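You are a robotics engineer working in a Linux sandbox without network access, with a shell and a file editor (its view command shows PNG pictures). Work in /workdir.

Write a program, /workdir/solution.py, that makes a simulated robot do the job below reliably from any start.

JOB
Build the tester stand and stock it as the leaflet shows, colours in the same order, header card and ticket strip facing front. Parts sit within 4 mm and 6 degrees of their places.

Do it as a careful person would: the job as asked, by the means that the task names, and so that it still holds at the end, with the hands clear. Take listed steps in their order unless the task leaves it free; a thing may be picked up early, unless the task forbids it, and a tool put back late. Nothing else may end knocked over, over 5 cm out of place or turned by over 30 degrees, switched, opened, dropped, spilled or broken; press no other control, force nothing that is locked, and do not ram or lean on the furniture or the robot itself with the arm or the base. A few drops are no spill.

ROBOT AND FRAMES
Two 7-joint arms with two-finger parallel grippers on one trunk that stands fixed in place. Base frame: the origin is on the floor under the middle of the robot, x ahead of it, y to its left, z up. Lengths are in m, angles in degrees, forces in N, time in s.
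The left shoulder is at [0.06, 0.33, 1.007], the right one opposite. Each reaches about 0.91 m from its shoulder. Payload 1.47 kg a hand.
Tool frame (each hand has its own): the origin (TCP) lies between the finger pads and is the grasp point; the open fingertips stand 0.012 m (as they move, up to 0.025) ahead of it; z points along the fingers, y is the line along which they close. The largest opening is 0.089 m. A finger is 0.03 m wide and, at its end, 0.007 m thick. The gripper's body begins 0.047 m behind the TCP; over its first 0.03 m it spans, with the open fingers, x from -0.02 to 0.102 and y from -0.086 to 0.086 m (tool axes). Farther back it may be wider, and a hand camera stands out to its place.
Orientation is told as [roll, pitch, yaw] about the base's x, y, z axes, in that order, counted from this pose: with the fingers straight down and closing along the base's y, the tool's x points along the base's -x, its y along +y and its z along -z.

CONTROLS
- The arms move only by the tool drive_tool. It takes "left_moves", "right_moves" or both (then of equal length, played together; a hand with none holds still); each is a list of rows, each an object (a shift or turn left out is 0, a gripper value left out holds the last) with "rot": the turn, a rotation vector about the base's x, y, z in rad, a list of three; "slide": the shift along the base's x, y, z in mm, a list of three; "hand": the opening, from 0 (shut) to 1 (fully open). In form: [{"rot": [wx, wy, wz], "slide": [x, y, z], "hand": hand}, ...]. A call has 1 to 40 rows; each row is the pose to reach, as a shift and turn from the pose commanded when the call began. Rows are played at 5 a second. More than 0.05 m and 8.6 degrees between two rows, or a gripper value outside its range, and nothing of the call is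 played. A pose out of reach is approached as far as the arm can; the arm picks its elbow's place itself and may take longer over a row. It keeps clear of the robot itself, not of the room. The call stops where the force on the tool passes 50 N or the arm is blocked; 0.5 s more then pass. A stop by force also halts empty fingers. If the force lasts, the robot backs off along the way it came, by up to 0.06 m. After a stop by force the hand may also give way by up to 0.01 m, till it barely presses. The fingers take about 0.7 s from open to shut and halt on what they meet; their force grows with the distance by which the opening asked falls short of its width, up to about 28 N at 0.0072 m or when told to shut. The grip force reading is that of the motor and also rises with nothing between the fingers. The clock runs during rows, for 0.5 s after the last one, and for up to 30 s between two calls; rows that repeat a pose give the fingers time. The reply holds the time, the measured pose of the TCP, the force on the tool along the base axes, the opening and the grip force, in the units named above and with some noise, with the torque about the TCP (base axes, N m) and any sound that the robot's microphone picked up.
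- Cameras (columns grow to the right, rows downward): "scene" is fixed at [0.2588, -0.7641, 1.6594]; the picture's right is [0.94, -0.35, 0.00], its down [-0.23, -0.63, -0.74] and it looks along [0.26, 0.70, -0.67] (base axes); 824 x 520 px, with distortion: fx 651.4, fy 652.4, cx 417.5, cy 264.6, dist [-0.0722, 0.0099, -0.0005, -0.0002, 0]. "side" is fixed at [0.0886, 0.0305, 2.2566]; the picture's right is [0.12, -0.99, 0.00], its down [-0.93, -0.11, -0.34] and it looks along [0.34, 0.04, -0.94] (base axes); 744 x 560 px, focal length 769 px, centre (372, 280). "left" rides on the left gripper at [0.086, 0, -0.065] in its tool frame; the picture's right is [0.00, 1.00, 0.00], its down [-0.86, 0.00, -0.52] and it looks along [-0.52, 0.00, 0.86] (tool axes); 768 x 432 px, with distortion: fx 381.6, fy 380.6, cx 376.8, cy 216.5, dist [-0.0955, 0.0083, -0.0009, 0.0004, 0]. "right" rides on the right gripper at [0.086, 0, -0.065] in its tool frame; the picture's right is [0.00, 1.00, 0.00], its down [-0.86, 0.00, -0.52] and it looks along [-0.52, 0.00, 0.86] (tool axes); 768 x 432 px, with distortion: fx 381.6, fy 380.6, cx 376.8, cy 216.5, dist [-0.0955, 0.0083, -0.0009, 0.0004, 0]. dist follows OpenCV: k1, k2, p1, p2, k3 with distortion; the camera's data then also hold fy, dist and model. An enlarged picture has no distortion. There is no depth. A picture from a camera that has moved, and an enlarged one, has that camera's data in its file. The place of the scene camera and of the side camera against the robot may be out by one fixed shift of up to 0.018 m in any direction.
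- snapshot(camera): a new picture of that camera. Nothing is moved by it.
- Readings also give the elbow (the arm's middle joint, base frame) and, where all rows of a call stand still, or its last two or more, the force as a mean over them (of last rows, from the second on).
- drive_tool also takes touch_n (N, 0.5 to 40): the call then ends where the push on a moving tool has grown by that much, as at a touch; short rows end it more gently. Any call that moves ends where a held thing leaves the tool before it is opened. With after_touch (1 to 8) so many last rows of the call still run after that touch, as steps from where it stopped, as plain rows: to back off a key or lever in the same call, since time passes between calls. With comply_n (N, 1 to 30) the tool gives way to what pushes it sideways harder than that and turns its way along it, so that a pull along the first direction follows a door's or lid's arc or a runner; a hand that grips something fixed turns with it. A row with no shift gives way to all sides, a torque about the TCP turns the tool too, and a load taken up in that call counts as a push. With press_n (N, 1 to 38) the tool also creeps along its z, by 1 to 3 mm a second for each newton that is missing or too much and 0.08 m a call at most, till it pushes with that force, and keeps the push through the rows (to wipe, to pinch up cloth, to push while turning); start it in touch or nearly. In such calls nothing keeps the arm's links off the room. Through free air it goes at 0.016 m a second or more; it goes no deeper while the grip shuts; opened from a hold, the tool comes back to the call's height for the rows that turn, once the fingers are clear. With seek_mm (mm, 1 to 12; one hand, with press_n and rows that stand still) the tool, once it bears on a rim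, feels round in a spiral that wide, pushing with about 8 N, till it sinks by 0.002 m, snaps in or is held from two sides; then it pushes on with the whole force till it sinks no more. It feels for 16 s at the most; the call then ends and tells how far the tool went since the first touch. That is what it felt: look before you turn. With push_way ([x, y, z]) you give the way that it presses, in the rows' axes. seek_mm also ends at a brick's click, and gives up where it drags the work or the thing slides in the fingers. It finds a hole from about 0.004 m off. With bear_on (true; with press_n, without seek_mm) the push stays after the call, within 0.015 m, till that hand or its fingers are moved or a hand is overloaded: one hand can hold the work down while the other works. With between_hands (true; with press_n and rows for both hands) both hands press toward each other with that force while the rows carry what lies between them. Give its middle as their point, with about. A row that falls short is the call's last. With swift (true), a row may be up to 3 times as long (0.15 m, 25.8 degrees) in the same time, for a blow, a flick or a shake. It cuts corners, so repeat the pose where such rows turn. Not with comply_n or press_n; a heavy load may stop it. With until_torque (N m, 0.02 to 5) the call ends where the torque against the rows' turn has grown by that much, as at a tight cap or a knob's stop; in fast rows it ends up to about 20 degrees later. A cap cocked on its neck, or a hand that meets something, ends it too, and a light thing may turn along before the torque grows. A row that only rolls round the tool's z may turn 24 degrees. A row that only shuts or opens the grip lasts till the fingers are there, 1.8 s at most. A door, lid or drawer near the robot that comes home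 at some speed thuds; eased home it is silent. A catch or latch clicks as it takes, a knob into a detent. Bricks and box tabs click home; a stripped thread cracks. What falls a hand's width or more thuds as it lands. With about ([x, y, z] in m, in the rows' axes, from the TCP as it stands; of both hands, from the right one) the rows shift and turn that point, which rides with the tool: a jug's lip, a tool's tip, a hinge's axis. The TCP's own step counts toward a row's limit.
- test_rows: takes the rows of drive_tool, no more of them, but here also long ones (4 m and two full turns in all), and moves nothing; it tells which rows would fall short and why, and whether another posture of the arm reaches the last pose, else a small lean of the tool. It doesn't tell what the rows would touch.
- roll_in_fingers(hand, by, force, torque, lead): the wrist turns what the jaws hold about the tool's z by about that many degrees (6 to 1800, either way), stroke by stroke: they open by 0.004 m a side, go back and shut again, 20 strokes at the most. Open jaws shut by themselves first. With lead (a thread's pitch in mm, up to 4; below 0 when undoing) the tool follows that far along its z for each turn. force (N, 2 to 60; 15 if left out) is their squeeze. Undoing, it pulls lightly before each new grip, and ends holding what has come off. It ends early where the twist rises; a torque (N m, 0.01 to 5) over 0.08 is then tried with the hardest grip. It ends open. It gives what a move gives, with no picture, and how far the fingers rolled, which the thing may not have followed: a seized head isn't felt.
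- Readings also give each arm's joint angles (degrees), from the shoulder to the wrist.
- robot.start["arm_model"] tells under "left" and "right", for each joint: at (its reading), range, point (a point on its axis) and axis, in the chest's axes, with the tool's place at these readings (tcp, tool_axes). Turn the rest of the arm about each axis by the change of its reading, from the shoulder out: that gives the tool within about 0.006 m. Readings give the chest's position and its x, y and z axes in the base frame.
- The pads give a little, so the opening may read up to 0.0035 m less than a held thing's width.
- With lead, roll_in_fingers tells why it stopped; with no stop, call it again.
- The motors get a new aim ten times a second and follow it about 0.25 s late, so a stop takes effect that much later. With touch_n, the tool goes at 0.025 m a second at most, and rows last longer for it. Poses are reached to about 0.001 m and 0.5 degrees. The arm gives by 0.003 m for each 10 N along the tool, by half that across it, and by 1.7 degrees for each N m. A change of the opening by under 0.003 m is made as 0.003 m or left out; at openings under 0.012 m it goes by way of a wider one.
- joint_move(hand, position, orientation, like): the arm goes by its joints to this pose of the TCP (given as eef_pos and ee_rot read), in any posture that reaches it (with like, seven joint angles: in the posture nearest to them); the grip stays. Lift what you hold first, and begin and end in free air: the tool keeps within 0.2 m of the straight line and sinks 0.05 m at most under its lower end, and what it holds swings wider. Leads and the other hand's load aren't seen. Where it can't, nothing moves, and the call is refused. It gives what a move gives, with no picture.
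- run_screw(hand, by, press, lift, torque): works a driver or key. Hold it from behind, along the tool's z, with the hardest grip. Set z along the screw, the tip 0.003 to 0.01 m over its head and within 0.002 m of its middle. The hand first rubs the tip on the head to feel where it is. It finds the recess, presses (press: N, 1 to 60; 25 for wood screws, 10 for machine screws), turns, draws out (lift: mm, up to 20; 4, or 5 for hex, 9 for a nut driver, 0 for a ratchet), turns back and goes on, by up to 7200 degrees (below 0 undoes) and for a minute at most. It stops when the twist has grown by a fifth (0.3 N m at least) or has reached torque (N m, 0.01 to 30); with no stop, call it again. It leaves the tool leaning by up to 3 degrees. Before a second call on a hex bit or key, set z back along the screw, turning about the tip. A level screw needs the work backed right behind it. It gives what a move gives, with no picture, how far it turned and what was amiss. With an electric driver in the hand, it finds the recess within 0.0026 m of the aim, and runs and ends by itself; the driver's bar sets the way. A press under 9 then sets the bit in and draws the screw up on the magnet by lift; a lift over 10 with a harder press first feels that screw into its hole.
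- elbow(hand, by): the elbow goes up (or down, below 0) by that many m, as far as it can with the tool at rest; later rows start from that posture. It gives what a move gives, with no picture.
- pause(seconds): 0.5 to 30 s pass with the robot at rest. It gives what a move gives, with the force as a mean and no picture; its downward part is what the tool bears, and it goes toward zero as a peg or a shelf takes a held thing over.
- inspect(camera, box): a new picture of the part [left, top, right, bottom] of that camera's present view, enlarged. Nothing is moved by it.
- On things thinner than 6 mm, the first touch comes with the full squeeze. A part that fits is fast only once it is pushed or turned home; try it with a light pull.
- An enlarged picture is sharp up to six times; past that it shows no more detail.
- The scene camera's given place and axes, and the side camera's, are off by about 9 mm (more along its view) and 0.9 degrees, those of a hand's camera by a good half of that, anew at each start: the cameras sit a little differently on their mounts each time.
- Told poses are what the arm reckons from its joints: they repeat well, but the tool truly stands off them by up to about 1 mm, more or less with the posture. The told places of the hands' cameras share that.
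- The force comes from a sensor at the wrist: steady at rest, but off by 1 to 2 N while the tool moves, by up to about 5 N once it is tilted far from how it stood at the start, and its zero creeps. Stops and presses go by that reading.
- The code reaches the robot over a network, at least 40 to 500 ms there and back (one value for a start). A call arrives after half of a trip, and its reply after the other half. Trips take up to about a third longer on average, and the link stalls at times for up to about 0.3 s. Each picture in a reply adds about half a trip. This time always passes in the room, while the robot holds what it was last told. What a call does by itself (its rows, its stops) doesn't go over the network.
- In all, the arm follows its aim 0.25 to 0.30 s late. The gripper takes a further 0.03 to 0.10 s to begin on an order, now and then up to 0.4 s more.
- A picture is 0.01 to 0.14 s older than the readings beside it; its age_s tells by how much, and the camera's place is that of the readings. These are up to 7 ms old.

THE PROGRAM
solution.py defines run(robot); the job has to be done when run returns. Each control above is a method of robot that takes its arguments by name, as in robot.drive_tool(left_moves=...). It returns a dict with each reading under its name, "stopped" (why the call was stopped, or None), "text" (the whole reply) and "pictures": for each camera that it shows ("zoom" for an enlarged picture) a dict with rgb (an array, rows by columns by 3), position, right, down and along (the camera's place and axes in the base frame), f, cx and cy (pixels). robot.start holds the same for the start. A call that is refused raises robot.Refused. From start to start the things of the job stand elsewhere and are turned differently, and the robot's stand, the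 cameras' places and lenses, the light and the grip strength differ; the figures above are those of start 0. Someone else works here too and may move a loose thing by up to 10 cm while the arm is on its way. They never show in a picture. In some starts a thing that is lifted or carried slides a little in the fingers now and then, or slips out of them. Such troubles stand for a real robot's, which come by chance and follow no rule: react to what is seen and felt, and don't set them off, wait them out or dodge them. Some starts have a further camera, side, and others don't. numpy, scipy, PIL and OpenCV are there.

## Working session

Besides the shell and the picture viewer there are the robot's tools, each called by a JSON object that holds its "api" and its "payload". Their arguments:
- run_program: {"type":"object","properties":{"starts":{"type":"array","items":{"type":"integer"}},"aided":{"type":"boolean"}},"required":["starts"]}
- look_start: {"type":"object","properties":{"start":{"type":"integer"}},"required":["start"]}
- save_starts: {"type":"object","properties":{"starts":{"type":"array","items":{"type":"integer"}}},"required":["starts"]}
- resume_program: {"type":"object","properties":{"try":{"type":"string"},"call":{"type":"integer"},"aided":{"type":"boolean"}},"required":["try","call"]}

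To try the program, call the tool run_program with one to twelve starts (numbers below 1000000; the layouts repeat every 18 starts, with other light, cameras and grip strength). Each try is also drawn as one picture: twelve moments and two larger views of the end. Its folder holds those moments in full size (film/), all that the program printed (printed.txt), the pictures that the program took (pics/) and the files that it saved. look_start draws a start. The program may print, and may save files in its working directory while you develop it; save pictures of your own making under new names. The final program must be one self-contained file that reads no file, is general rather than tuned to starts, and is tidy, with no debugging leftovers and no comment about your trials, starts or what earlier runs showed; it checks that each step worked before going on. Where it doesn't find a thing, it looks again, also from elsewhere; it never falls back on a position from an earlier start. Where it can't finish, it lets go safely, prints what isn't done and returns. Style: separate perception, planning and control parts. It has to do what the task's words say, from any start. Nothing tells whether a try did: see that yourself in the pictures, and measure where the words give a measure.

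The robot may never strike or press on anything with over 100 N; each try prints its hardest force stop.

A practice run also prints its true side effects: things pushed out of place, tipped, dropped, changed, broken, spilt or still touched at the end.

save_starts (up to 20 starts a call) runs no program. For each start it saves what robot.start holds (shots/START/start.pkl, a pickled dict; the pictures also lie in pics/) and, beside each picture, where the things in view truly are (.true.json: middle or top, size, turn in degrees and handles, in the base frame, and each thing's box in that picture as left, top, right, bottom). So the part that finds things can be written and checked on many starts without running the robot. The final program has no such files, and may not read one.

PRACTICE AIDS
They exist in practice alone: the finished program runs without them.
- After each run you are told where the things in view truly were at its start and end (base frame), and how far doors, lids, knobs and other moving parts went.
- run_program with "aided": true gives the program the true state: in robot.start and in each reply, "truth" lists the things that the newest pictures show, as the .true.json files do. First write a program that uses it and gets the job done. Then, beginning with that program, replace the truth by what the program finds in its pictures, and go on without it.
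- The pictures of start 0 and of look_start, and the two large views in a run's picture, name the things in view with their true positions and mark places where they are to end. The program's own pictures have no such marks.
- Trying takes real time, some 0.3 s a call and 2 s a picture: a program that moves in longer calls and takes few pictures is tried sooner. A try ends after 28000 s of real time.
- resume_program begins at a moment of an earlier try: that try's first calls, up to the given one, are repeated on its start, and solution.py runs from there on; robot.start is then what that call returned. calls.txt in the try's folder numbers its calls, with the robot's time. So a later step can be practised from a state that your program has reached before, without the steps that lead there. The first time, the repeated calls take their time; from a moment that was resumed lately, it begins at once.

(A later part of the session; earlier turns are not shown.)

```bash
cd /workdir && ls && wc -l src/* && cat src/00_head* src/10_geometry* src/20_shapes* src/25_parts*
```

```text
__pycache__
build.sh
cols.pkl
dev.py
devhook.py
ed.py
exp.py
lib.py
meas.py
montage.py
mount13L.pkl
mount13R.pkl
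o1.txt
o2.txt
pics
rect.py
runs
shots
solution.py
src
src_v1
start0
t1.py
t10.py
t11.py
t12.py
t13.py
t14.py
t15.py
t16.py
t2.py
t3.py
t4.py
t5.py
t6.py
t7.py
t8.py
t9.py
tail.sh
view
     9 src/00_head.py
    90 src/10_geometry.py
   213 src/20_shapes.py
   214 src/25_parts.py
   253 src/30_vision.py
   162 src/35_search.py
    27 src/37_leaflet.py
   104 src/38_scene.py
   130 src/39_measure.py
    87 src/40_planning.py
   188 src/45_routes.py
   156 src/50_control.py
    49 src/55_moving.py
   175 src/58_looking.py
   264 src/60_job.py
  2121 total
import itertools
from dataclasses import dataclass
from functools import cached_property, lru_cache

import cv2
import numpy as np
from scipy.ndimage import gaussian_filter1d
from scipy.spatial.transform import Rotation

# ======================================================================================
# Geometry (all lengths in mm, poses as 4 x 4 matrices)
# ======================================================================================

X, Y, Z = np.eye(3)


def unit(v):
    v = np.asarray(v, float)
    return v / np.maximum(np.linalg.norm(v, axis=-1, keepdims=True), 1e-12)


def frame(rotation=np.eye(3), origin=(0, 0, 0)):
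    pose = np.eye(4)
    pose[:3, :3], pose[:3, 3] = rotation, origin
    return pose


def shift(x=0.0, y=0.0, z=0.0):
    return frame(origin=(x, y, z))


def turn(axis, degrees):
    return frame(Rotation.from_rotvec(np.radians(degrees) * unit(axis)).as_matrix())


def flat(x, y, z, yaw):
    """An upright pose at this place."""
    return shift(x, y, z) @ turn(Z, yaw)


def inverse(pose):
    back = pose[:3, :3].T
    return frame(back, -back @ pose[:3, 3])


def carry(pose, points):
    return np.asarray(points, float) @ pose[:3, :3].T + pose[:3, 3]


def twisted(pose, slide, rotvec, centre):
    """The pose after a turn about a point and a shift, both given in base axes."""
    rotation = Rotation.from_rotvec(rotvec).as_matrix()
    return frame(rotation, centre - rotation @ centre + slide) @ pose


def rotvec_between(start, goal):
    return Rotation.from_matrix(goal[:3, :3] @ start[:3, :3].T).as_rotvec()


def angle_between(start, goal):
    return np.degrees(np.linalg.norm(rotvec_between(start, goal)))


def distance(a, b):
    return np.linalg.norm(a[:3, 3] - b[:3, 3])


def between(start, goal, share):
    return twisted(start, share * (goal[:3, 3] - start[:3, 3]), share * rotvec_between(start, goal), start[:3, 3])


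def nearest_on(poses, pose):
    """The pose on a line of poses that is nearest to this one."""
    line = [between(a, b, share) for a, b in zip(poses, poses[1:]) for share in np.linspace(0, 1, 12)]
    return min(line, key=lambda other: distance(other, pose))


def yaw_of(pose):
    return np.degrees(np.arctan2(pose[1, 0], pose[0, 0]))


def tilt_of(pose):
    return np.degrees(np.arccos(np.clip(pose[2, 2], -1, 1)))


def wrap(degrees, period=360.0):
    return (degrees + period / 2) % period - period / 2


def ring(count):
    angles = np.linspace(0, 2 * np.pi, count, endpoint=False)
    return np.stack([np.cos(angles), np.sin(angles), 0 * angles], 1)


def spots(low, high, pitch):
    """The middles of equal stretches, about a pitch long, from low to high."""
    return np.linspace(low, high, 2 * max(1, round((high - low) / pitch)) + 1)[1::2]


# ======================================================================================
# Shapes: what the parts and the gripper look like
# ======================================================================================

# A cue is a mix of log R, G, B that is higher on a part than beside it.
CUES = {
    "white": (0.33, 0.34, 0.33), "teal": (-1.0, 0.4, 0.45), "wood": (1.0, -0.3, -0.7), "gold": (0.5, 0.4, -0.9),
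    "red": (1.0, -0.6, -0.4), "yellow": (0.5, 0.4, -0.9), "green": (-0.5, 1.0, -0.5), "blue": (-0.9, 0.0, 0.9),
    "purple": (0.3, -1.0, 0.7),
}


def rows_of(*fields):
    return np.stack(np.broadcast_arrays(*fields), 1).astype(float)


class Shape:
    """Convex solids (for hiding and clearance), the edges by which a camera measures them, and for
    finding them: skin (points and their areas as normals, by colour) and halo (points just outside)."""

    SPACING = 2.0

    def __init__(self, colour=None):
        self.colour = colour
        self.solids, self.corner_sets, self.barrels, self.skin = [], [], [], {}
        self.colours = set()
        self.edges = np.zeros((0, 6, 3))
        self.halo = np.zeros((0, 3, 3))

    @cached_property
    def corners(self):
        return np.vstack(self.corner_sets)

    @cached_property
    def middle(self):
        return (self.corners.min(0) + self.corners.max(0)) / 2

    @cached_property
    def sizes(self):
        return np.ptp(self.corners, axis=0)

    @cached_property
    def radius(self):
        return np.linalg.norm(self.corners - self.middle, axis=1).max()

    @cached_property
    def wires(self):
        """Points along the edges of the solids, for measuring clearances."""
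        points = []
        for corners in self.corner_sets:
            box = [(k, k | bit) for k in range(8) for bit in (1, 2, 4) if not k & bit]
            for a, b in box if len(corners) == 8 else [(k, k + 12) for k in range(12)]:
                points.append(np.linspace(corners[a], corners[b], 2 + int(np.linalg.norm(corners[b] - corners[a]) / 6)))
        return np.vstack(points)

    def box(self, low, high, pose=np.eye(4)):
        normals = np.vstack([np.eye(3), -np.eye(3)]) @ pose[:3, :3].T
        self.solids.append((normals, np.r_[high, np.negative(low)] + normals @ pose[:3, 3]))
        self.corner_sets.append(carry(pose, list(itertools.product(*zip(low, high)))))

    def cylinder(self, radius, low, high, colour):
        around = ring(12)
        self.solids.append((np.vstack([around, Z, -Z]), np.r_[[radius] * 12, high, -low]))
        self.corner_sets.append(np.vstack([around * radius + low * Z, around * radius + high * Z]))
        if colour == self.colour:
            self.barrels.append((radius, low, high))
        around, lean = ring(8), 0.42 * np.cross(Z, ring(8))
        heights = spots(low, high, 16)
        for z in heights:
            self.paint(colour, radius * around + z * Z, around * 0.79 * radius * (high - low) / len(heights))
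            self.halo = np.concatenate([self.halo, rows_of((radius + 4) * around + z * Z, around + lean, around - lean)])

    def paint(self, colour, points, area):
        self.colours.add(colour)
        patch = rows_of(np.reshape(points, (-1, 3)), area)
        self.skin[colour] = np.concatenate([self.skin.get(colour, np.zeros((0, 2, 3))), patch])

    def painted_box(self, low, high, pitch):
        self.box(low, high)
        lines = [spots(a, b, pitch) for a, b in zip(low, high)]
        for axis, (level, sign) in itertools.product(range(3), ((low, -1), (high, 1))):
            points = list(itertools.product(*lines[:axis], [level[axis]], *lines[axis + 1:]))
            area = np.delete(np.subtract(high, low), axis).prod() / len(points)
            self.paint(self.colour, points, sign * area * np.eye(3)[axis])

    def _add(self, points, tangent, face, wall, cue, rim):
        """An edge lies between a face and a wall. A rim (the wall's height) counts whenever its
        face is seen; other edges count only where they are part of the outline."""
        edges = rows_of(points, tangent, face, wall, CUES[cue], np.full(3, rim))
        self.edges = np.concatenate([self.edges, edges])
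        if cue == self.colour:
            point, _, face, wall = edges[len(edges) % 12 // 2::12, :4].transpose(1, 0, 2)
            halo = rows_of(point + 2 * wall, face, -face) if rim else rows_of(point + 3.5 * (face + wall), face, wall)
            self.halo = np.concatenate([self.halo, halo])

    def line(self, a, b, face, wall, cue, rim=0.0):
        a, b = np.array(a, float), np.array(b, float)
        length = np.linalg.norm(b - a)
        inset = min(1.5, length / 3)
        steps = np.linspace(inset, length - inset, max(2, int(length / self.SPACING)))[:, None]
        self._add(a + steps * unit(b - a), unit(b - a), face, wall, cue, rim)

    def loop(self, points, face, cue, rim=0.0):
        """The edges round a face, which lies to the left of them when seen from outside."""
        for a, b in zip(points, np.roll(points, -1, 0)):
            self.line(a, b, face, unit(np.cross(np.subtract(b, a), face)), cue, rim)

    def opening(self, xs, ys, z, depth):
        self.loop([(xs[0], ys[0], z), (xs[0], ys[1], z), (xs[1], ys[1], z), (xs[1], ys[0], z)], Z, "white", depth)

    def circle(self, centre, radius, face, cue, depth=0.0):
        """The end of a cylinder or, with a depth, the rim of a hole."""
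        out = ring(int(2 * np.pi * radius / 1.5))
        self._add(centre + radius * out, np.cross(Z, out), face, -out if depth else out, cue, depth)

    def band(self, radius, z, away):
        """The line round a cylinder where the shape's colour ends; it is absent toward away."""
        out = ring(int(2 * np.pi * radius / 1.5))
        edges = rows_of(radius * out + z * Z, np.cross(Z, out), out, away, CUES[self.colour], np.full(3, 1e-3))
        self.edges = np.concatenate([self.edges, edges])

    def prism(self, outline, through):
        """All outline edges of a polygon that is drawn out along a vector."""
        outline, through = np.array(outline, float), np.array(through, float)
        self.loop(outline + through, unit(through), self.colour)
        self.loop(outline[::-1], -unit(through), self.colour)
        walls = unit(np.cross(np.roll(outline, -1, 0) - outline, through))
        for corner, before, after in zip(outline, np.roll(walls, 1, 0), walls):
            if np.cross(before, after) @ through > 0:
                self.line(corner, corner + through, before, after, self.colour)

    def edges_seen_from(self, eye):
        """The edges, with the outlines of the round parts as they appear from this point."""
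        found = [self.edges]
        away = np.hypot(eye[0], eye[1])
        for (radius, low, high), sign in itertools.product(self.barrels, (-1, 1)):
            if away > radius + 4:
                heights = np.arange(low + 1.5, high - 1, self.SPACING)[:, None]
                angle = np.arctan2(eye[1], eye[0]) + sign * np.arccos(radius / away)
                out = np.array([np.cos(angle), np.sin(angle), 0])
                lean = 0.3 * np.cross(Z, out)
                found.append(rows_of(radius * out + heights * Z, Z, out + lean, out - lean, CUES[self.colour], np.zeros(3)))
        return np.concatenate(found)

    def gap_to(self, points):
        """How far these points are outside the shape (a low estimate; below 0 inside)."""
        return np.min([(points @ normals.T - limits).max(-1) for normals, limits in self.solids], 0)

    def first_hits(self, eye, rays, margin):
        """At what multiple of its length each ray from the eye enters the shape (infinite if it misses)."""
        hits = np.full(len(rays), np.inf)
        for normals, limits in self.solids:
            room = limits + margin - normals @ eye
            if room.min() > 0:
                continue
            rate = rays @ normals.T
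            at = room / np.where(np.abs(rate) < 1e-9, 1e-9, rate)
            enter = np.where(rate <= -1e-9, at, 0).max(1)
            leave = np.where(rate > -1e-9, at, np.inf).min(1)
            hits = np.where(enter < leave, np.minimum(hits, enter), hits)
        return hits


class Body:
    """A shape at a pose."""

    def __init__(self, name, shape, pose):
        self.name, self.shape, self.pose = name, shape, pose

    def at(self, pose):
        return Body(self.name, self.shape, pose)

    def corners(self):
        return carry(self.pose, self.shape.corners)

    def middle(self):
        return carry(self.pose, self.shape.middle)

    def top(self):
        return self.corners()[:, 2].max()

    def gap_to(self, others, enough=15.0):
        """The least distance to any of the others (below 0 if they overlap), as far as it is under enough."""
        gap, middle = enough, self.middle()
        for other in others:
            if np.linalg.norm(other.middle() - middle) < self.shape.radius + other.shape.radius + gap:
                for solid, wired in ((self, other), (other, self)):
                    points = carry(inverse(solid.pose) @ wired.pose, wired.shape.wires)
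                    corners = solid.shape.corners
                    points = points[((points > corners.min(0) - enough) & (points < corners.max(0) + enough)).all(1)]
                    if len(points):
                        gap = min(gap, solid.shape.gap_to(points).min())
        return gap


def free_lengths(eye, sights, bodies, margin):
    """How far these sight lines (unit vectors) run from the eye before they meet one of the bodies."""
    lengths = np.full(len(sights), np.inf)
    for body in bodies:
        offset = body.middle() - eye
        near = offset @ offset - np.maximum(sights @ offset, 0) ** 2 < (body.shape.radius + 3) ** 2
        if near.any():
            back = inverse(body.pose)
            hits = body.shape.first_hits(carry(back, eye), sights[near] @ back[:3, :3].T, margin)
            lengths[near] = np.minimum(lengths[near], hits)
    return lengths


def unhidden(eye, points, bodies, margin=1.5):
    """Which of the points are seen from the eye, past the bodies."""
    return free_lengths(eye, unit(points - eye), bodies, margin) >= np.linalg.norm(points - eye, axis=1)


# Part frames: x along the stand (to the right as seen from its front), y to the back, z up from the foot.
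COLOURS = ("red", "yellow", "green", "blue", "purple")
HOLES = np.arange(-2, 3) * 36.0
SIDE_X = 102.0
TRAY_RIM = 16.0
PAD_THICKNESS = 7.0
PARTS_TRAY_FRONT = -97.0
LEAFLET_DOT_HEIGHT, LEAFLET_DOT_PITCH = 52.0, 13.75
SIDE_OUTLINE = [(-56, 0), (56, 0), (56, 112), (51.4, 112), (51.4, 92), (46.8, 92), (46.8, 112), (40, 112), (40, 72),
                (24, 72), (24, 84), (8, 84), (8, 72), (-8, 72), (-8, 38), (-24, 38), (-24, 50), (-40, 50), (-40, 38),
                (-56, 38)]


def block_shape(length, depth, height, colour, pitch):
    shape, x, y = Shape(colour), length / 2, depth / 2
    shape.painted_box((-x, -y, 0), (x, y, height), pitch)
    shape.prism([(-x, -y, 0), (x, -y, 0), (x, y, 0), (-x, y, 0)], height * Z)
    return shape


def plinth_shape():
    shape = block_shape(240, 140, 18, "teal", 40)
    for x in (-SIDE_X, SIDE_X):
        shape.opening((x - 3.6, x + 3.6), (-50.6, 62.6), 18, 12)
    shape.opening((-60.8, 60.8), (-62.7, -57.3), 18, 12)
    shape.opening((-90.8, 90.8), (4.2, 39.8), 18, 6)
    return shape


def side_shape():
    shape = Shape("wood")
    shape.prism([(-3, y, z) for y, z in SIDE_OUTLINE], 6 * X)
    for (front, back), (low, high) in (((-56, -8), (0, 38)), ((-40, -24), (38, 50)), ((-8, 56), (0, 72)),
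                                       ((8, 24), (72, 84)), ((40, 56), (72, 112))):
        shape.painted_box((-3, front, low), (3, back, high), 20)
    return shape


def shelf_shape(hole):
    shape = Shape("white")
    shape.box((-116, -21, 0), (116, 21, 6))
    shape.prism([(-116, -21, 0), (116, -21, 0), (116, 21, 0), (-116, 21, 0)], 6 * Z)
    for z, face in ((6, Z), (0, -Z)):
        rails = [(x, y, z) for x in spots(-116, 116, 22) for y in (-17, 17)]
        webs = [(x + sign * (hole / 2 + 2), 0, z) for x in HOLES for sign in (-1, 1)]
        shape.paint("white", rails + webs, 250 * face)
        for x in HOLES:
            shape.circle((x, 0, z), hole / 2, face, "white", 6)
    for x in (-SIDE_X, SIDE_X):
        shape.opening((x - 4.05, x + 4.05), (-8.85, 8.85), 6, 6)
    return shape


def header_shape():
    shape = Shape("teal")
    notches = [(x + dx, z) for x in (-SIDE_X, SIDE_X) for dx, z in ((-3.5, 0), (-3.5, 12), (3.5, 12), (3.5, 0))]
    shape.prism([(x, 2, z) for x, z in [(-116, 0)] + notches + [(116, 0), (116, 80), (-116, 80)]], -4 * Y)
    shape.painted_box((-116, -2, 0), (116, 2, 80), 26)
    return shape


def round_shape(colour, cylinders):
    """Cylinders on one another, each given as (radius, low, high, colour)."""
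    shape = Shape(colour)
    for cylinder in cylinders:
        shape.cylinder(*cylinder)
    for (radius, low, high, paint), face in ((cylinders[0], -Z), (cylinders[-1], Z)):
        shape.paint(paint, (high if face[2] > 0 else low) * Z + 0.6 * radius * ring(6), 0.52 * radius ** 2 * face)
    return shape


def bottle_shape(colour):
    shape = round_shape(colour, [(12.8, 0, 41, colour), (13.1, 41, 62, colour), (10, 67, 86, "white")])
    shape.circle(1.0 * Z, 12.9, -Z, colour)
    shape.band(10.2, 68.3, Z)
    shape.circle(86 * Z, 9.5, Z, "white")
    return shape


def balm_shape(colour):
    shape = round_shape(colour, [(10, 0, 8.5, "white"), (9.6, 8.5, 33, colour), (9.9, 33, 68, colour)])
    shape.circle(0 * Z, 9.65, -Z, "white")
    shape.band(9.7, 8.6, -Z)
    shape.circle(67.7 * Z, 9.7, Z, colour)
    return shape


def tray_shape(half, front, back, inserts):
    """A tray with its rim and with inserts, each given as (low corner, high corner)."""
    shape = Shape()
    shape.box((-half, front, 0), (half, back, 4))
    for x in (-half, half - 3):
        shape.box((x, front, 0), (x + 3, back, TRAY_RIM))
    for y in (front, back - 3):
        shape.box((-half, y, 0), (half, y + 3, TRAY_RIM))
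    for low, high in inserts:
        shape.box(low, high)
    return shape


def parts_tray_shape():
    """Its origin lies under the middle of the low shelf."""
    bearers = [((x - 5, -29, 0), (x + 5, 103, 20)) for x in (-53, 53)]
    blocks = [(x, 126) for x in (-102, -30, 30, 102)] + [(x, 163) for x in (-74, 74)]
    holders = [((x - 8, y - 9, 0), (x + 8, y + 9, 20)) for x, y in blocks]
    return tray_shape(137, PARTS_TRAY_FRONT - 1.5, 184, bearers + holders)


def stock_tray_shape():
    """Its origin lies under the middle of the ticket strip."""
    holders = [((x - 8, -8, 0), (x + 8, 8, 16)) for x in (-42, 42)]
    return tray_shape(131, -32, 158, holders + [((-118, 40, 0), (118, 142, 20))])


def leaflet_shape():
    """Its origin lies at the middle of the row of dots."""
    shape = Shape()
    shape.box((-370, -5, -60), (60, 10, 255), turn(X, -29))
    shape.colours.update(CUES)
    return shape


@lru_cache(maxsize=None)
def gripper_shape(opening):
    shape = Shape()
    tip = fingertip_reach(opening)
    half = opening / 2
    for sign in (-1, 1):
        side = turn(Z, 90 - 90 * sign)
        shape.box((-15.5, half, tip - 41), (15.5, half + PAD_THICKNESS, tip), side)
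        shape.box((-8, half + PAD_THICKNESS, tip - 41), (8, half + 14, tip - 9), side)
        shape.box((-14, min(half + 2, 30), -50), (14, half + 19, tip - 41), side)
        shape.box((-8, half + 10, -90), (8, np.interp(opening, (0, 22, 44, 89), (53, 64, 73, 87)), tip - 54), side)
    shape.box((-26, -54, -160), (26, 54, -47))
    shape.box((-48, -48, -290), (48, 48, -160))
    shape.box((-58, -30, -120), (-26, 30, -78))
    shape.box((26, -15, -115), (75, 15, -80))
    shape.box((72, -22, -105), (112, 22, -56))
    return shape


def fingertip_reach(opening):
    return np.interp(opening, (0, 22, 44, 66, 89), (24.5, 25, 23.3, 19.3, 12))


@dataclass(frozen=True)
class Grip:
    """A way to hold a part: the point that the fingertips reach to, the hand's yaw and pitch to the part,
    the part's thickness between the fingers, and how much worse than the best way this is."""

    tip: tuple
    yaw: float
    pitch: float
    width: float
    cost: float


def grips(tips, yaws, width, pitches=(0, 10, -10, 20, -20)):
    """All combinations; tips and yaws are given best first."""
    return [Grip(tip, yaw, pitch, width, 1.5 * (k > 0) + 0.5 * (k + rank) + abs(pitch) / 5)
            for (k, tip), (rank, yaw), pitch in itertools.product(enumerate(tips), enumerate(yaws), pitches)]


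@dataclass(eq=False)
class Part(Body):
    """A body that goes on the stand.

    seat: its pose in the plinth's frame; poise: its pose, from there, when it is let go;
    entry: how far above that it meets its guides; anchors: (name, point in the plinth's frame) of the
    parts that guide it; turns: the yaws under which it stays the same; falls: the ways it can lie
    when it has fallen over; rests: the most that it stands above the table in its tray."""

    name: str
    shape: Shape
    seat: np.ndarray
    entry: float
    grips: list
    turns: tuple = (0,)
    anchors: tuple = ()
    falls: tuple = ()
    rests: float = 7.0
    poise: np.ndarray = None
    printed: bool = False
    pose: np.ndarray = None


def parts_in_order(colours):
    """The leaflet's steps 2 to 6, with the stock's colours from left to right."""
    def on_sides(y, z):
        return ("left side", (-SIDE_X, y, z)), ("right side", (SIDE_X, y, z))

    def along(xs, zs):
        return [(x, 0, z) for x in xs for z in zs]

    ends, round_about, on_back = (0, 180), tuple(range(0, 360, 15)), (turn(X, -90),)
    parts = [Part("riser", block_shape(180, 34, 33, "wood", 22), shift(0, 22, 12), 6,
                  grips(along((0, 40, -40), [16]), ends, 34), ends)]
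    parts += [Part(name, side_shape(), shift(x, 6, 6), 12, grips([(0, 14, 50)], (90, 270), 6), falls=(turn(Y, 90), turn(Y, -90)))
              for name, x in (("right side", SIDE_X), ("left side", -SIDE_X))]
    parts += [Part(name, shelf_shape(hole), shift(0, y, z), 12, grips(along((0, 30, -30), (-1, 1)), ends, 42), ends,
                   on_sides(y, z + 12), rests=22) for name, hole, y, z in (("low shelf", 21.7, -26, 44), ("high shelf", 28, 22, 78))]
    stock = list(zip(colours, HOLES))[::-1]
    parts += [Part(colour + " bottle", bottle_shape(colour), shift(x, 22, 45), 39, grips([(0, 0, 70)], ends, 20), round_about,
                   (("high shelf", (x, 22, 84)),), on_back) for colour, x in stock]
    parts += [Part(colour + " balm", balm_shape(colour), shift(x, -26, 18), 32, grips([(0, 0, 56)], [90], 19.5), round_about,
                   (("low shelf", (x, -26, 50)),), on_back) for colour, x in stock]
    clear_of_shelf = shift(0, 0.35, 5.5) @ turn(X, 7)
    parts += [Part("ticket strip", block_shape(120, 4, 32, "gold", 14), shift(0, -60, 6), 6.8, grips([(0, 0, 23)], ends, 4),
                   falls=on_back, poise=clear_of_shelf, printed=True),
              Part("header card", header_shape(), shift(0, 55.1, 86), 32, grips(along((0, 35, -35), [58]), ends, 4),
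                   anchors=on_sides(55.1, 118), falls=on_back, printed=True)]
    return parts
```

```bash
cd /workdir && cat src/30_vision* src/35_search*
```

```text
# ======================================================================================
# Perception: pictures, edges and the fitting of poses
# ======================================================================================

# In the plane of log(R/G) and log(B/G): hue and its width in degrees, faintest and clear chroma.
HUES = {
    "teal": (178, 22, 0.05, 0.16), "wood": (-60, 8, 0.2, 0.34), "gold": (-79, 7, 0.35, 0.55),
    "red": (-7, 14, 0.2, 0.45), "yellow": (-82, 7, 0.45, 0.8), "green": (-131, 14, 0.2, 0.45),
    "blue": (132, 16, 0.18, 0.38), "purple": (62, 16, 0.18, 0.38),
}
DEPTH_STEP = 3


class View:
    """A picture with its lens and the pose of its camera (axes: right, down, along)."""

    def __init__(self, picture, correction=np.eye(4), white=None):
        axes = np.stack([picture["right"], picture["down"], picture["along"]], 1)
        self.told = frame(Rotation.from_matrix(axes).as_matrix(), 1000 * np.asarray(picture["position"]))
        self.pose = self.told @ correction
        self.rgb = np.asarray(picture["rgb"])[..., :3].astype(np.float32)
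        self.size = np.array(self.rgb.shape[1::-1])
        self.focal = np.array([picture["f"], picture.get("fy") or picture["f"]])
        self.centre = np.array([picture["cx"], picture["cy"]]) - 0.5
        self.dist = np.zeros(5) if picture.get("dist") is None else np.asarray(picture["dist"], float)
        self.white = white_of(self.rgb) if white is None else white
        self.blockers = []
        self._masks, self._depths = {}, {}

    @property
    def eye(self):
        return self.pose[:3, 3]

    def project(self, points):
        """Pixels of base-frame points; far outside the picture for those out of the lens's field."""
        local = (np.asarray(points, float) - self.eye) @ self.pose[:3, :3]
        depth = np.maximum(local[..., 2], 1e-3)
        x, y = local[..., 0] / depth, local[..., 1] / depth
        k1, k2, p1, p2, k3 = self.dist
        r2 = np.minimum(x * x + y * y, 2.6)
        gain = 1 + r2 * (k1 + r2 * (k2 + r2 * k3))
        bent = np.stack([x * gain + 2 * p1 * x * y + p2 * (r2 + 2 * x * x),
                         y * gain + 2 * p2 * x * y + p1 * (r2 + 2 * y * y)], -1)
        return np.clip(bent * self.focal + self.centre, -9000, 9000)

    def rays(self, pixels):
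        lens = np.array([[self.focal[0], 0, self.centre[0]], [0, self.focal[1], self.centre[1]], [0, 0, 1]])
        ideal = cv2.undistortPoints(np.asarray(pixels, float).reshape(-1, 1, 2), lens, self.dist)[:, 0]
        return np.c_[ideal, np.ones(len(ideal))] @ self.pose[:3, :3].T

    def on_level(self, pixels, z):
        """Where the sight lines of these pixels meet the level z."""
        rays = self.rays(pixels)
        return self.eye + rays * ((z - self.eye[2]) / np.minimum(rays[:, 2:], -1e-3))

    def scale_at(self, points):
        """Pixels per mm at these points."""
        return self.focal[0] / np.linalg.norm(points - self.eye, axis=-1)

    def within(self, pixels, border=0):
        return ((pixels >= border) & (pixels <= self.size - 1 - border)).all(-1)

    def mask(self, colour):
        """How surely each pixel shows this colour (0 to 1)."""
        if not self._masks:
            level = np.log(cv2.GaussianBlur(self.rgb, (0, 0), 0.7) / self.white.astype(np.float32) + 0.02)
            red, blue = level[..., 0] - level[..., 1], level[..., 2] - level[..., 1]
            self._tones = np.degrees(np.arctan2(blue, red)), np.hypot(red, blue), np.exp(level.mean(2))
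        if colour not in self._masks:
            hue, chroma, light = self._tones
            if colour == "white":
                found = ramp(chroma, 0.10, 0.05) * ramp(light, 0.5, 0.8)
            else:
                middle, width, faint, clear = HUES[colour]
                found = ramp(np.abs(wrap(hue - middle)), 1.5 * width, width) * ramp(chroma, faint, clear)
                found *= ramp(light, 0.06, 0.11)
            self._masks[colour] = found.astype(np.float32)
        return self._masks[colour]

    @cached_property
    def _sights(self):
        pixels = np.stack(np.meshgrid(*(np.arange(0, n, DEPTH_STEP) + (DEPTH_STEP - 1) / 2 for n in self.size)), -1)
        return unit(self.rays(pixels)).reshape(*pixels.shape[:2], 3)

    def depth_of(self, body):
        """The distance to the body at every few pixels."""
        key = body.shape, body.pose.tobytes(), self.pose.tobytes()
        if self._depths.get(body.name, [None])[0] != key:
            margin = 2.0 if body in self.blockers else 0.5
            lengths = free_lengths(self.eye, self._sights.reshape(-1, 3), [body], margin)
            self._depths[body.name] = key, lengths.reshape(self._sights.shape[:2]).astype(np.float32)
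        return self._depths[body.name][1]

    def depth_map(self, bodies):
        """At each pixel, the distance to the nearest of the hands and these bodies."""
        coarse = np.min([self.depth_of(body) for body in self.blockers + list(bodies)], 0)
        return coarse.repeat(DEPTH_STEP, 0).repeat(DEPTH_STEP, 1)[:self.size[1], :self.size[0]]

    def strike_out(self, image, body):
        for corners in body.shape.corner_sets:
            points = carry(body.pose, corners)
            if ((points - self.eye) @ self.pose[:3, 2]).min() > 15:
                cv2.fillConvexPoly(image, cv2.convexHull(np.int32(np.round(self.project(points)))), 0)


def white_of(rgb):
    """The colour of white things in a picture that shows some."""
    pixels = rgb[::3, ::3].reshape(-1, 3)
    light = pixels.sum(1)
    return np.median(pixels[light >= np.percentile(light, 99.3)], 0)


def alike(colour, other):
    return colour == other or (colour in HUES and other in HUES and abs(wrap(HUES[colour][0] - HUES[other][0])) < 55)


def ramp(values, none, full):
    return np.clip((values - none) / (full - none), 0, 1)


def sample(image, pixels):
    """Bilinear values of an image at an array of pixels (rows x columns x 2)."""
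    parts = [cv2.remap(image, part.astype(np.float32), None, cv2.INTER_LINEAR, borderMode=cv2.BORDER_REPLICATE)
             for part in np.array_split(pixels, len(pixels) // 30000 + 1)]
    return np.concatenate(parts)


def visible_edges(view, body, others):
    """The body's edge points that this view shows: (points, outward normals in the picture, cues)."""
    eye = carry(inverse(body.pose), view.eye)
    point, tangent, face, wall, cue, rim = body.shape.edges_seen_from(eye).transpose(1, 0, 2)
    sight = unit(eye - point)
    facing, walling = (sight * face).sum(1), (sight * wall).sum(1)
    is_rim = rim[:, 0] > 0
    keep = np.where(is_rim, facing > 0.1, facing * walling < 0)
    rotation = body.pose[:3, :3]
    world = carry(body.pose, point)
    pixels = view.project(world)
    along = unit(view.project(world + 0.1 * tangent @ rotation.T) - pixels)
    normal = along[:, ::-1] * (1, -1)
    outward = np.where(is_rim[:, None], wall, face + wall)
    normal *= np.sign(((view.project(world + 0.1 * outward @ rotation.T) - pixels) * normal).sum(1))[:, None]
    wall_width = ((view.project(world - rim * face @ rotation.T) - pixels) * normal).sum(1)
    keep &= ~(is_rim & (walling > 0) & (wall_width > 0.6) & (wall_width < 2.5))
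    keep &= view.within(pixels, 4) & (np.abs((sight * tangent).sum(1)) < 0.97)
    keep[keep] = unhidden(view.eye, world[keep], [body], -0.7)
    keep[keep] = unhidden(view.eye, world[keep], [other for other in others + view.blockers if other.name != body.name])
    return world[keep], normal[keep], cue[keep]


def find_edges(view, points, normals, cues, reach):
    """How many pixels along its normal each edge point is seen from where it is expected
    (NaN where no edge with the right cue lies within reach, given in mm)."""
    scale = view.scale_at(points)[:, None]
    stride = np.maximum(1, scale / 2.5)
    reach = np.maximum(2, reach * scale / stride)
    steps = np.arange(-np.ceil(reach.max()) - 4, np.ceil(reach.max()) + 4.1, 0.5)
    normals = (normals * stride)[:, None]
    lines = view.project(points)[:, None] + steps[None, :, None] * normals
    across = normals[..., ::-1] * (1, -1)
    profiles = sum(sample(view.rgb, lines + side * across) for side in (-1, 0, 1)) / 3
    level = np.einsum("nsc,nc->ns", np.log(profiles + 8), cues)
    drop = -gaussian_filter1d(level, 2.2, axis=1, order=1) * 5.5
    peak = (drop >= np.roll(drop, 1, 1)) & (drop > np.roll(drop, -1, 1)) & (drop > 0.09) & (np.abs(steps) <= reach)
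    merit = np.where(peak, np.sqrt(np.abs(drop)) / (1 + (steps / reach) ** 2), 0)
    best, rows = merit.argmax(1), np.arange(len(points))
    best = np.clip(best, 6, len(steps) - 7)

    # The cue picks the edge; its exact place is the steepest change of the plain colours.
    change = unit(profiles[rows, best + 3] - profiles[rows, best - 3])
    slope = gaussian_filter1d(np.einsum("nsc,nc->ns", profiles, change), 1.6, axis=1, order=1)
    near = best[:, None] + np.arange(-3, 4)
    top = near[rows, slope[rows[:, None], near].argmax(1)]
    before, here, after = (slope[rows, top + k] for k in (-1, 0, 1))
    fraction = np.clip(0.5 * (before - after) / np.minimum(before - 2 * here + after, -1e-6), -1, 1)
    return np.where(merit.max(1) > 0, (steps[top] + 0.5 * fraction) * stride[:, 0], np.nan)


class Freedom:
    """Bodies or views that a fit may move together, and by about how much (mm and degrees,
    along and about the axes of the anchor; without one, of each thing's own pose)."""

    def __init__(self, things, slide=(0, 0, 0), rotate=(0, 0, 0), anchor=None):
        self.things, self.anchor = list(things), anchor
        self.spread = np.r_[np.broadcast_to(slide, 3), np.radians(np.broadcast_to(rotate, 3))]
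        self.moved = np.zeros(6)

    def axes_of(self, thing):
        return thing.pose if self.anchor is None else self.anchor

    def columns(self, thing, points, gradient):
        axes = self.axes_of(thing)
        lever = np.cross(points - axes[:3, 3], gradient)
        return np.c_[gradient @ axes[:3, :3], lever @ axes[:3, :3]] * self.spread

    def move(self, step):
        self.moved += step
        step = step * self.spread
        for thing in self.things:
            axes = self.axes_of(thing)
            thing.pose = twisted(thing.pose, axes[:3, :3] @ step[:3], axes[:3, :3] @ step[3:], axes[:3, 3])


class Match:
    """Edge points of a body, and the lines in a view on which they were seen."""

    def __init__(self, view, body, others, reach):
        self.view, self.body = view, body
        points, self.normals, cues = visible_edges(view, body, others)
        self.local, self.scale = carry(inverse(body.pose), points), view.scale_at(points)
        self.seen = self.place_of(points) + (find_edges(view, points, self.normals, cues, reach) if len(points) else 0)
        self.noise = np.hypot(0.5, 0.15 * self.scale)

    def place_of(self, points):
        return (self.view.project(points) * self.normals).sum(1)

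    def errors(self):
        return np.nan_to_num(self.seen - self.place_of(carry(self.body.pose, self.local)), nan=1e3)

    def equations(self, freedoms, tolerance):
        """Weighted rows and errors for one step of a fit; errors beyond the tolerance (mm) count little."""
        points, errors = carry(self.body.pose, self.local), self.errors()
        gradient = np.stack([self.place_of(points + 0.01 * axis) for axis in (X, Y, Z)], 1)
        gradient = 100 * (gradient - self.place_of(points)[:, None])
        rows = np.zeros((len(points), len(freedoms), 6))
        for k, freedom in enumerate(freedoms):
            for thing, sign in ((self.body, 1), (self.view, -1)):
                if thing in freedom.things:
                    rows[:, k] += freedom.columns(thing, points, sign * gradient)
        weight = 0.4 / self.noise / (1 + (errors / np.maximum(tolerance * self.scale, 1.2 * self.noise)) ** 2)
        return rows.reshape(len(points), 6 * len(freedoms)) * weight[:, None], errors * weight


def fit(views, bodies, freedoms, others=(), reaches=(5, 3, 1.5, 1)):
    """Move the free things till the bodies' edges lie on those in the pictures, searching within each
    of the reaches (mm) in turn. Returns for each body's name the share of its visible edge points that match."""
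    everything = list(bodies) + [other for other in others if other.name not in {body.name for body in bodies}]
    for reach in reaches:
        matches = [Match(view, body, everything, reach) for view, body in itertools.product(views, bodies)]
        matches = [match for match in matches if len(match.local)]
        for tolerance in np.array([0.6, 0.3, 0.2]) * reach:
            matrix, pull = np.eye(6 * len(freedoms)), -np.concatenate([freedom.moved for freedom in freedoms])
            for match in matches:
                rows, errors = match.equations(freedoms, tolerance)
                matrix, pull = matrix + rows.T @ rows, pull + rows.T @ errors
            for freedom, step in zip(freedoms, np.linalg.solve(matrix, pull).reshape(-1, 6)):
                freedom.move(step)
    hits = {body.name: [np.zeros(12)] for body in bodies}
    for match in matches:
        hits[match.body.name].append(np.abs(match.errors()) < 2 * match.noise)
    return {name: np.concatenate(found).mean() for name, found in hits.items()}


# ======================================================================================
# Perception: finding parts by their colours
# ======================================================================================

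UPRIGHT = (np.eye(4),)


class Search:
    """Looks for shapes in some views. Known bodies may hide them, and account for their own colours."""

    def __init__(self, views, known=()):
        self.views, self.known = list(views), list(known)
        self.random = np.random.default_rng(1)
        self._maps = {}

    def explain(self, body):
        self.known.append(body)
        self._maps.clear()

    def _open_depth(self, view, colour):
        """At each pixel, up to what distance a new thing of this colour would show."""
        if (view, colour) not in self._maps:
            depth = np.ascontiguousarray(view.depth_map(self.known))
            for body in self.known:
                if any(alike(colour, other) for other in body.shape.colours):
                    view.strike_out(depth, body)
            self._maps[view, colour] = depth
        return self._maps[view, colour]

    def _lookup(self, view, colour, poses, points):
        """At each of the points under each of the poses: whether it is in plain view, and has the colour."""
        points = points @ poses[:, :3, :3].transpose(0, 2, 1) + poses[:, None, :3, 3]
        pixels = view.project(points)
        spot = np.clip(np.rint(pixels).astype(int), 0, view.size - 1)
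        column, row = spot[..., 0], spot[..., 1]
        in_front = np.linalg.norm(points - view.eye, axis=-1) < self._open_depth(view, colour)[row, column] + 6
        return in_front & view.within(pixels), view.mask(colour)[row, column]

    def assess(self, shape, poses, views=None):
        """For each of these poses: how well the shape's colours fill its outline and end there (up to 1),
        and how many full views of it the pictures add up to."""
        total, coverage = 0.0, 0.0
        for view in views or self.views:
            eye = np.einsum("nji,nj->ni", poses[:, :3, :3], view.eye - poses[:, :3, 3])
            sight = unit(eye - shape.middle)
            hits, seen, area = 0.0, 1e-6, 1e-6
            for colour, skin in shape.skin.items():
                facing = np.maximum(sight @ skin[:, 1].T, 0)
                clear, found = self._lookup(view, colour, poses, skin[:, 0])
                hits, seen, area = hits + (facing * clear * found).sum(1), seen + (facing * clear).sum(1), area + facing.sum(1)
            clear, found = self._lookup(view, shape.colour, poses, shape.halo[:, 0])
            outline = clear * ((sight @ shape.halo[:, 1].T) * (sight @ shape.halo[:, 2].T) < 0)
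            spill = (outline * found).sum(1) / (outline.sum(1) + 1)
            total, coverage = total + (hits / seen - 0.8 * spill) * seen / area, coverage + seen / area
        return total / (coverage + 0.25), coverage

    def likeness(self, shape, poses, views=None):
        return self.assess(shape, poses, views)[0]

    def coverage(self, body):
        return self.assess(body.shape, body.pose[None])[1][0]

    def _guesses(self, view, shape, stances, levels, count):
        """Poses that put some point of the shape on some pixel of its colour."""
        rows, columns = np.nonzero((view.mask(shape.colour) > 0.6) & (self._open_depth(view, shape.colour) > 0))
        if len(rows) < 12:
            return np.zeros((0, 4, 4))
        pick = self.random.integers(len(rows), size=count)
        poses = np.array(stances)[self.random.integers(len(stances), size=count)]
        poses = turned(self.random.uniform(0, 360, (count, 1)) * Z) @ poses
        poses[:, 2, 3] += self.random.uniform(*levels, count) - lowest(shape, poses)
        skin = shape.skin[shape.colour][:, 0]
        points = np.einsum("nij,nj->ni", poses[:, :3, :3], skin[self.random.integers(len(skin), size=count)]) + poses[:, :3, 3]
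        poses[:, :3, 3] += view.on_level(np.c_[columns[pick], rows[pick]], points[:, 2:]) - points
        return poses

    def _vary(self, shape, poses, spread, levels, wobble):
        """Random neighbours of these poses; a third of them are far along the shape's length."""
        count, length = len(poses), shape.sizes.max()
        steps = self.random.normal(0, spread, (count, 6)) * (4 + length / 30, 4 + length / 30, 2 + wobble / 4, wobble, wobble, 10)
        steps[::3] *= 0.2
        steps[::3, :3] += self.random.normal(0, length / 6, (count, 1))[::3] * poses[::3, :3, shape.sizes.argmax()] * (1, 1, 0)
        varied = turned(steps[:, 3:]) @ poses
        varied[:, :3, 3] = middles(shape, poses) + steps[:, :3] - varied[:, :3, :3] @ shape.middle
        rest = lowest(shape, varied)
        varied[:, 2, 3] += np.clip(rest, *levels) - rest
        return varied

    def leaders(self, shape, poses, count, apart):
        """The likeliest few poses that lie some way apart."""
        poses = poses[np.argsort(-self.likeness(shape, poses))]
        long_axes, places = poses[:, :3, shape.sizes.argmax()], middles(shape, poses)
        chosen = [0]
        for k in range(1, len(poses)):
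            if len(chosen) == count:
                break
            differs = np.linalg.norm(places[chosen] - places[k], axis=1) + 30 * np.linalg.norm(long_axes[chosen] - long_axes[k], axis=1)
            if differs.min() > apart:
                chosen.append(k)
        return poses[chosen]

    def candidates(self, shape, stances, levels, area, wobble):
        """A few likely poses. Stances are ways of resting, levels the lowest and highest surface that
        the shape may rest on, area the least and greatest x, y of its middle, wobble (degrees) lets it tip."""
        leaders = []
        for view in self.views:
            poses = self._guesses(view, shape, stances, levels, 2000 + 40 * int(levels[1] - levels[0]))
            places = middles(shape, poses)[:, :2]
            poses = poses[((places > area[0]) & (places < area[1])).all(1)]
            leaders.append(poses[np.argsort(-self.likeness(shape, poses, [view]))[:50]])
        poses = np.concatenate(leaders)
        if not len(poses):
            return []
        rounds = (1.0, 50, 9), (0.7, 30, 12), (0.5, 16, 21), (0.3, 10, 30), (0.2, 6, 30), (0.1, 4, 30)
        for spread, keep, brood in sorted(rounds * (2 if wobble else 1), reverse=True):
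            poses = self.leaders(shape, poses, keep, 14)
            poses = np.concatenate([poses, self._vary(shape, np.repeat(poses, brood, 0), spread, levels, wobble)])
        return list(self.leaders(shape, poses, 3, 14))

    def polish(self, part, poses, slide, rotate, reaches, enough=np.inf):
        """Fit the part's edges from each of these poses. Returns the best pose and its merit,
        which counts both colours and edges."""
        best, best_merit = None, -np.inf
        for pose in poses:
            if best_merit < min(enough, self.likeness(part.shape, pose[None])[0] + 0.7):
                body = part.at(pose)
                freedom = Freedom([body], slide, rotate, anchor=shift(*body.middle()))
                share = fit(self.views, [body], [freedom], self.known, reaches)[body.name]
                merit = self.likeness(part.shape, body.pose[None])[0] + 0.5 * share
                if merit > best_merit:
                    best, best_merit = body.pose, merit
        return best, best_merit

    def find(self, part, stances, levels, area, wobble=0.0):
        """The part's likeliest pose and its merit."""
        poses = self.candidates(part.shape, stances, levels, area, wobble)
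        flips = [np.eye(4)] if part.shape.barrels else half_turns(part.shape, stances is not UPRIGHT)
        tipping = 0.5 + wobble / 2
        return self.polish(part, [pose @ flip for pose in poses for flip in flips], (4, 4, 3), (tipping, tipping, 4), (7, 4, 2))


def turned(rotvecs):
    """Poses for an array of rotation vectors in degrees."""
    poses = np.tile(np.eye(4), (len(rotvecs), 1, 1))
    poses[:, :3, :3] = Rotation.from_rotvec(np.radians(rotvecs)).as_matrix()
    return poses


def middles(shape, poses):
    return poses[:, :3, :3] @ shape.middle + poses[:, :3, 3]


def lowest(shape, poses):
    return poses[:, 2, 3] + (poses[:, 2, :3] @ shape.corners.T).min(1)


def half_turns(shape, any_way_up):
    """The turns about a shape's middle that leave its bounding box as it is."""
    axes = (0 * Z, Z, X, Y) if any_way_up else (0 * Z, Z)
    return [twisted(np.eye(4), 0, np.pi * axis, shape.middle) for axis in axes]
```

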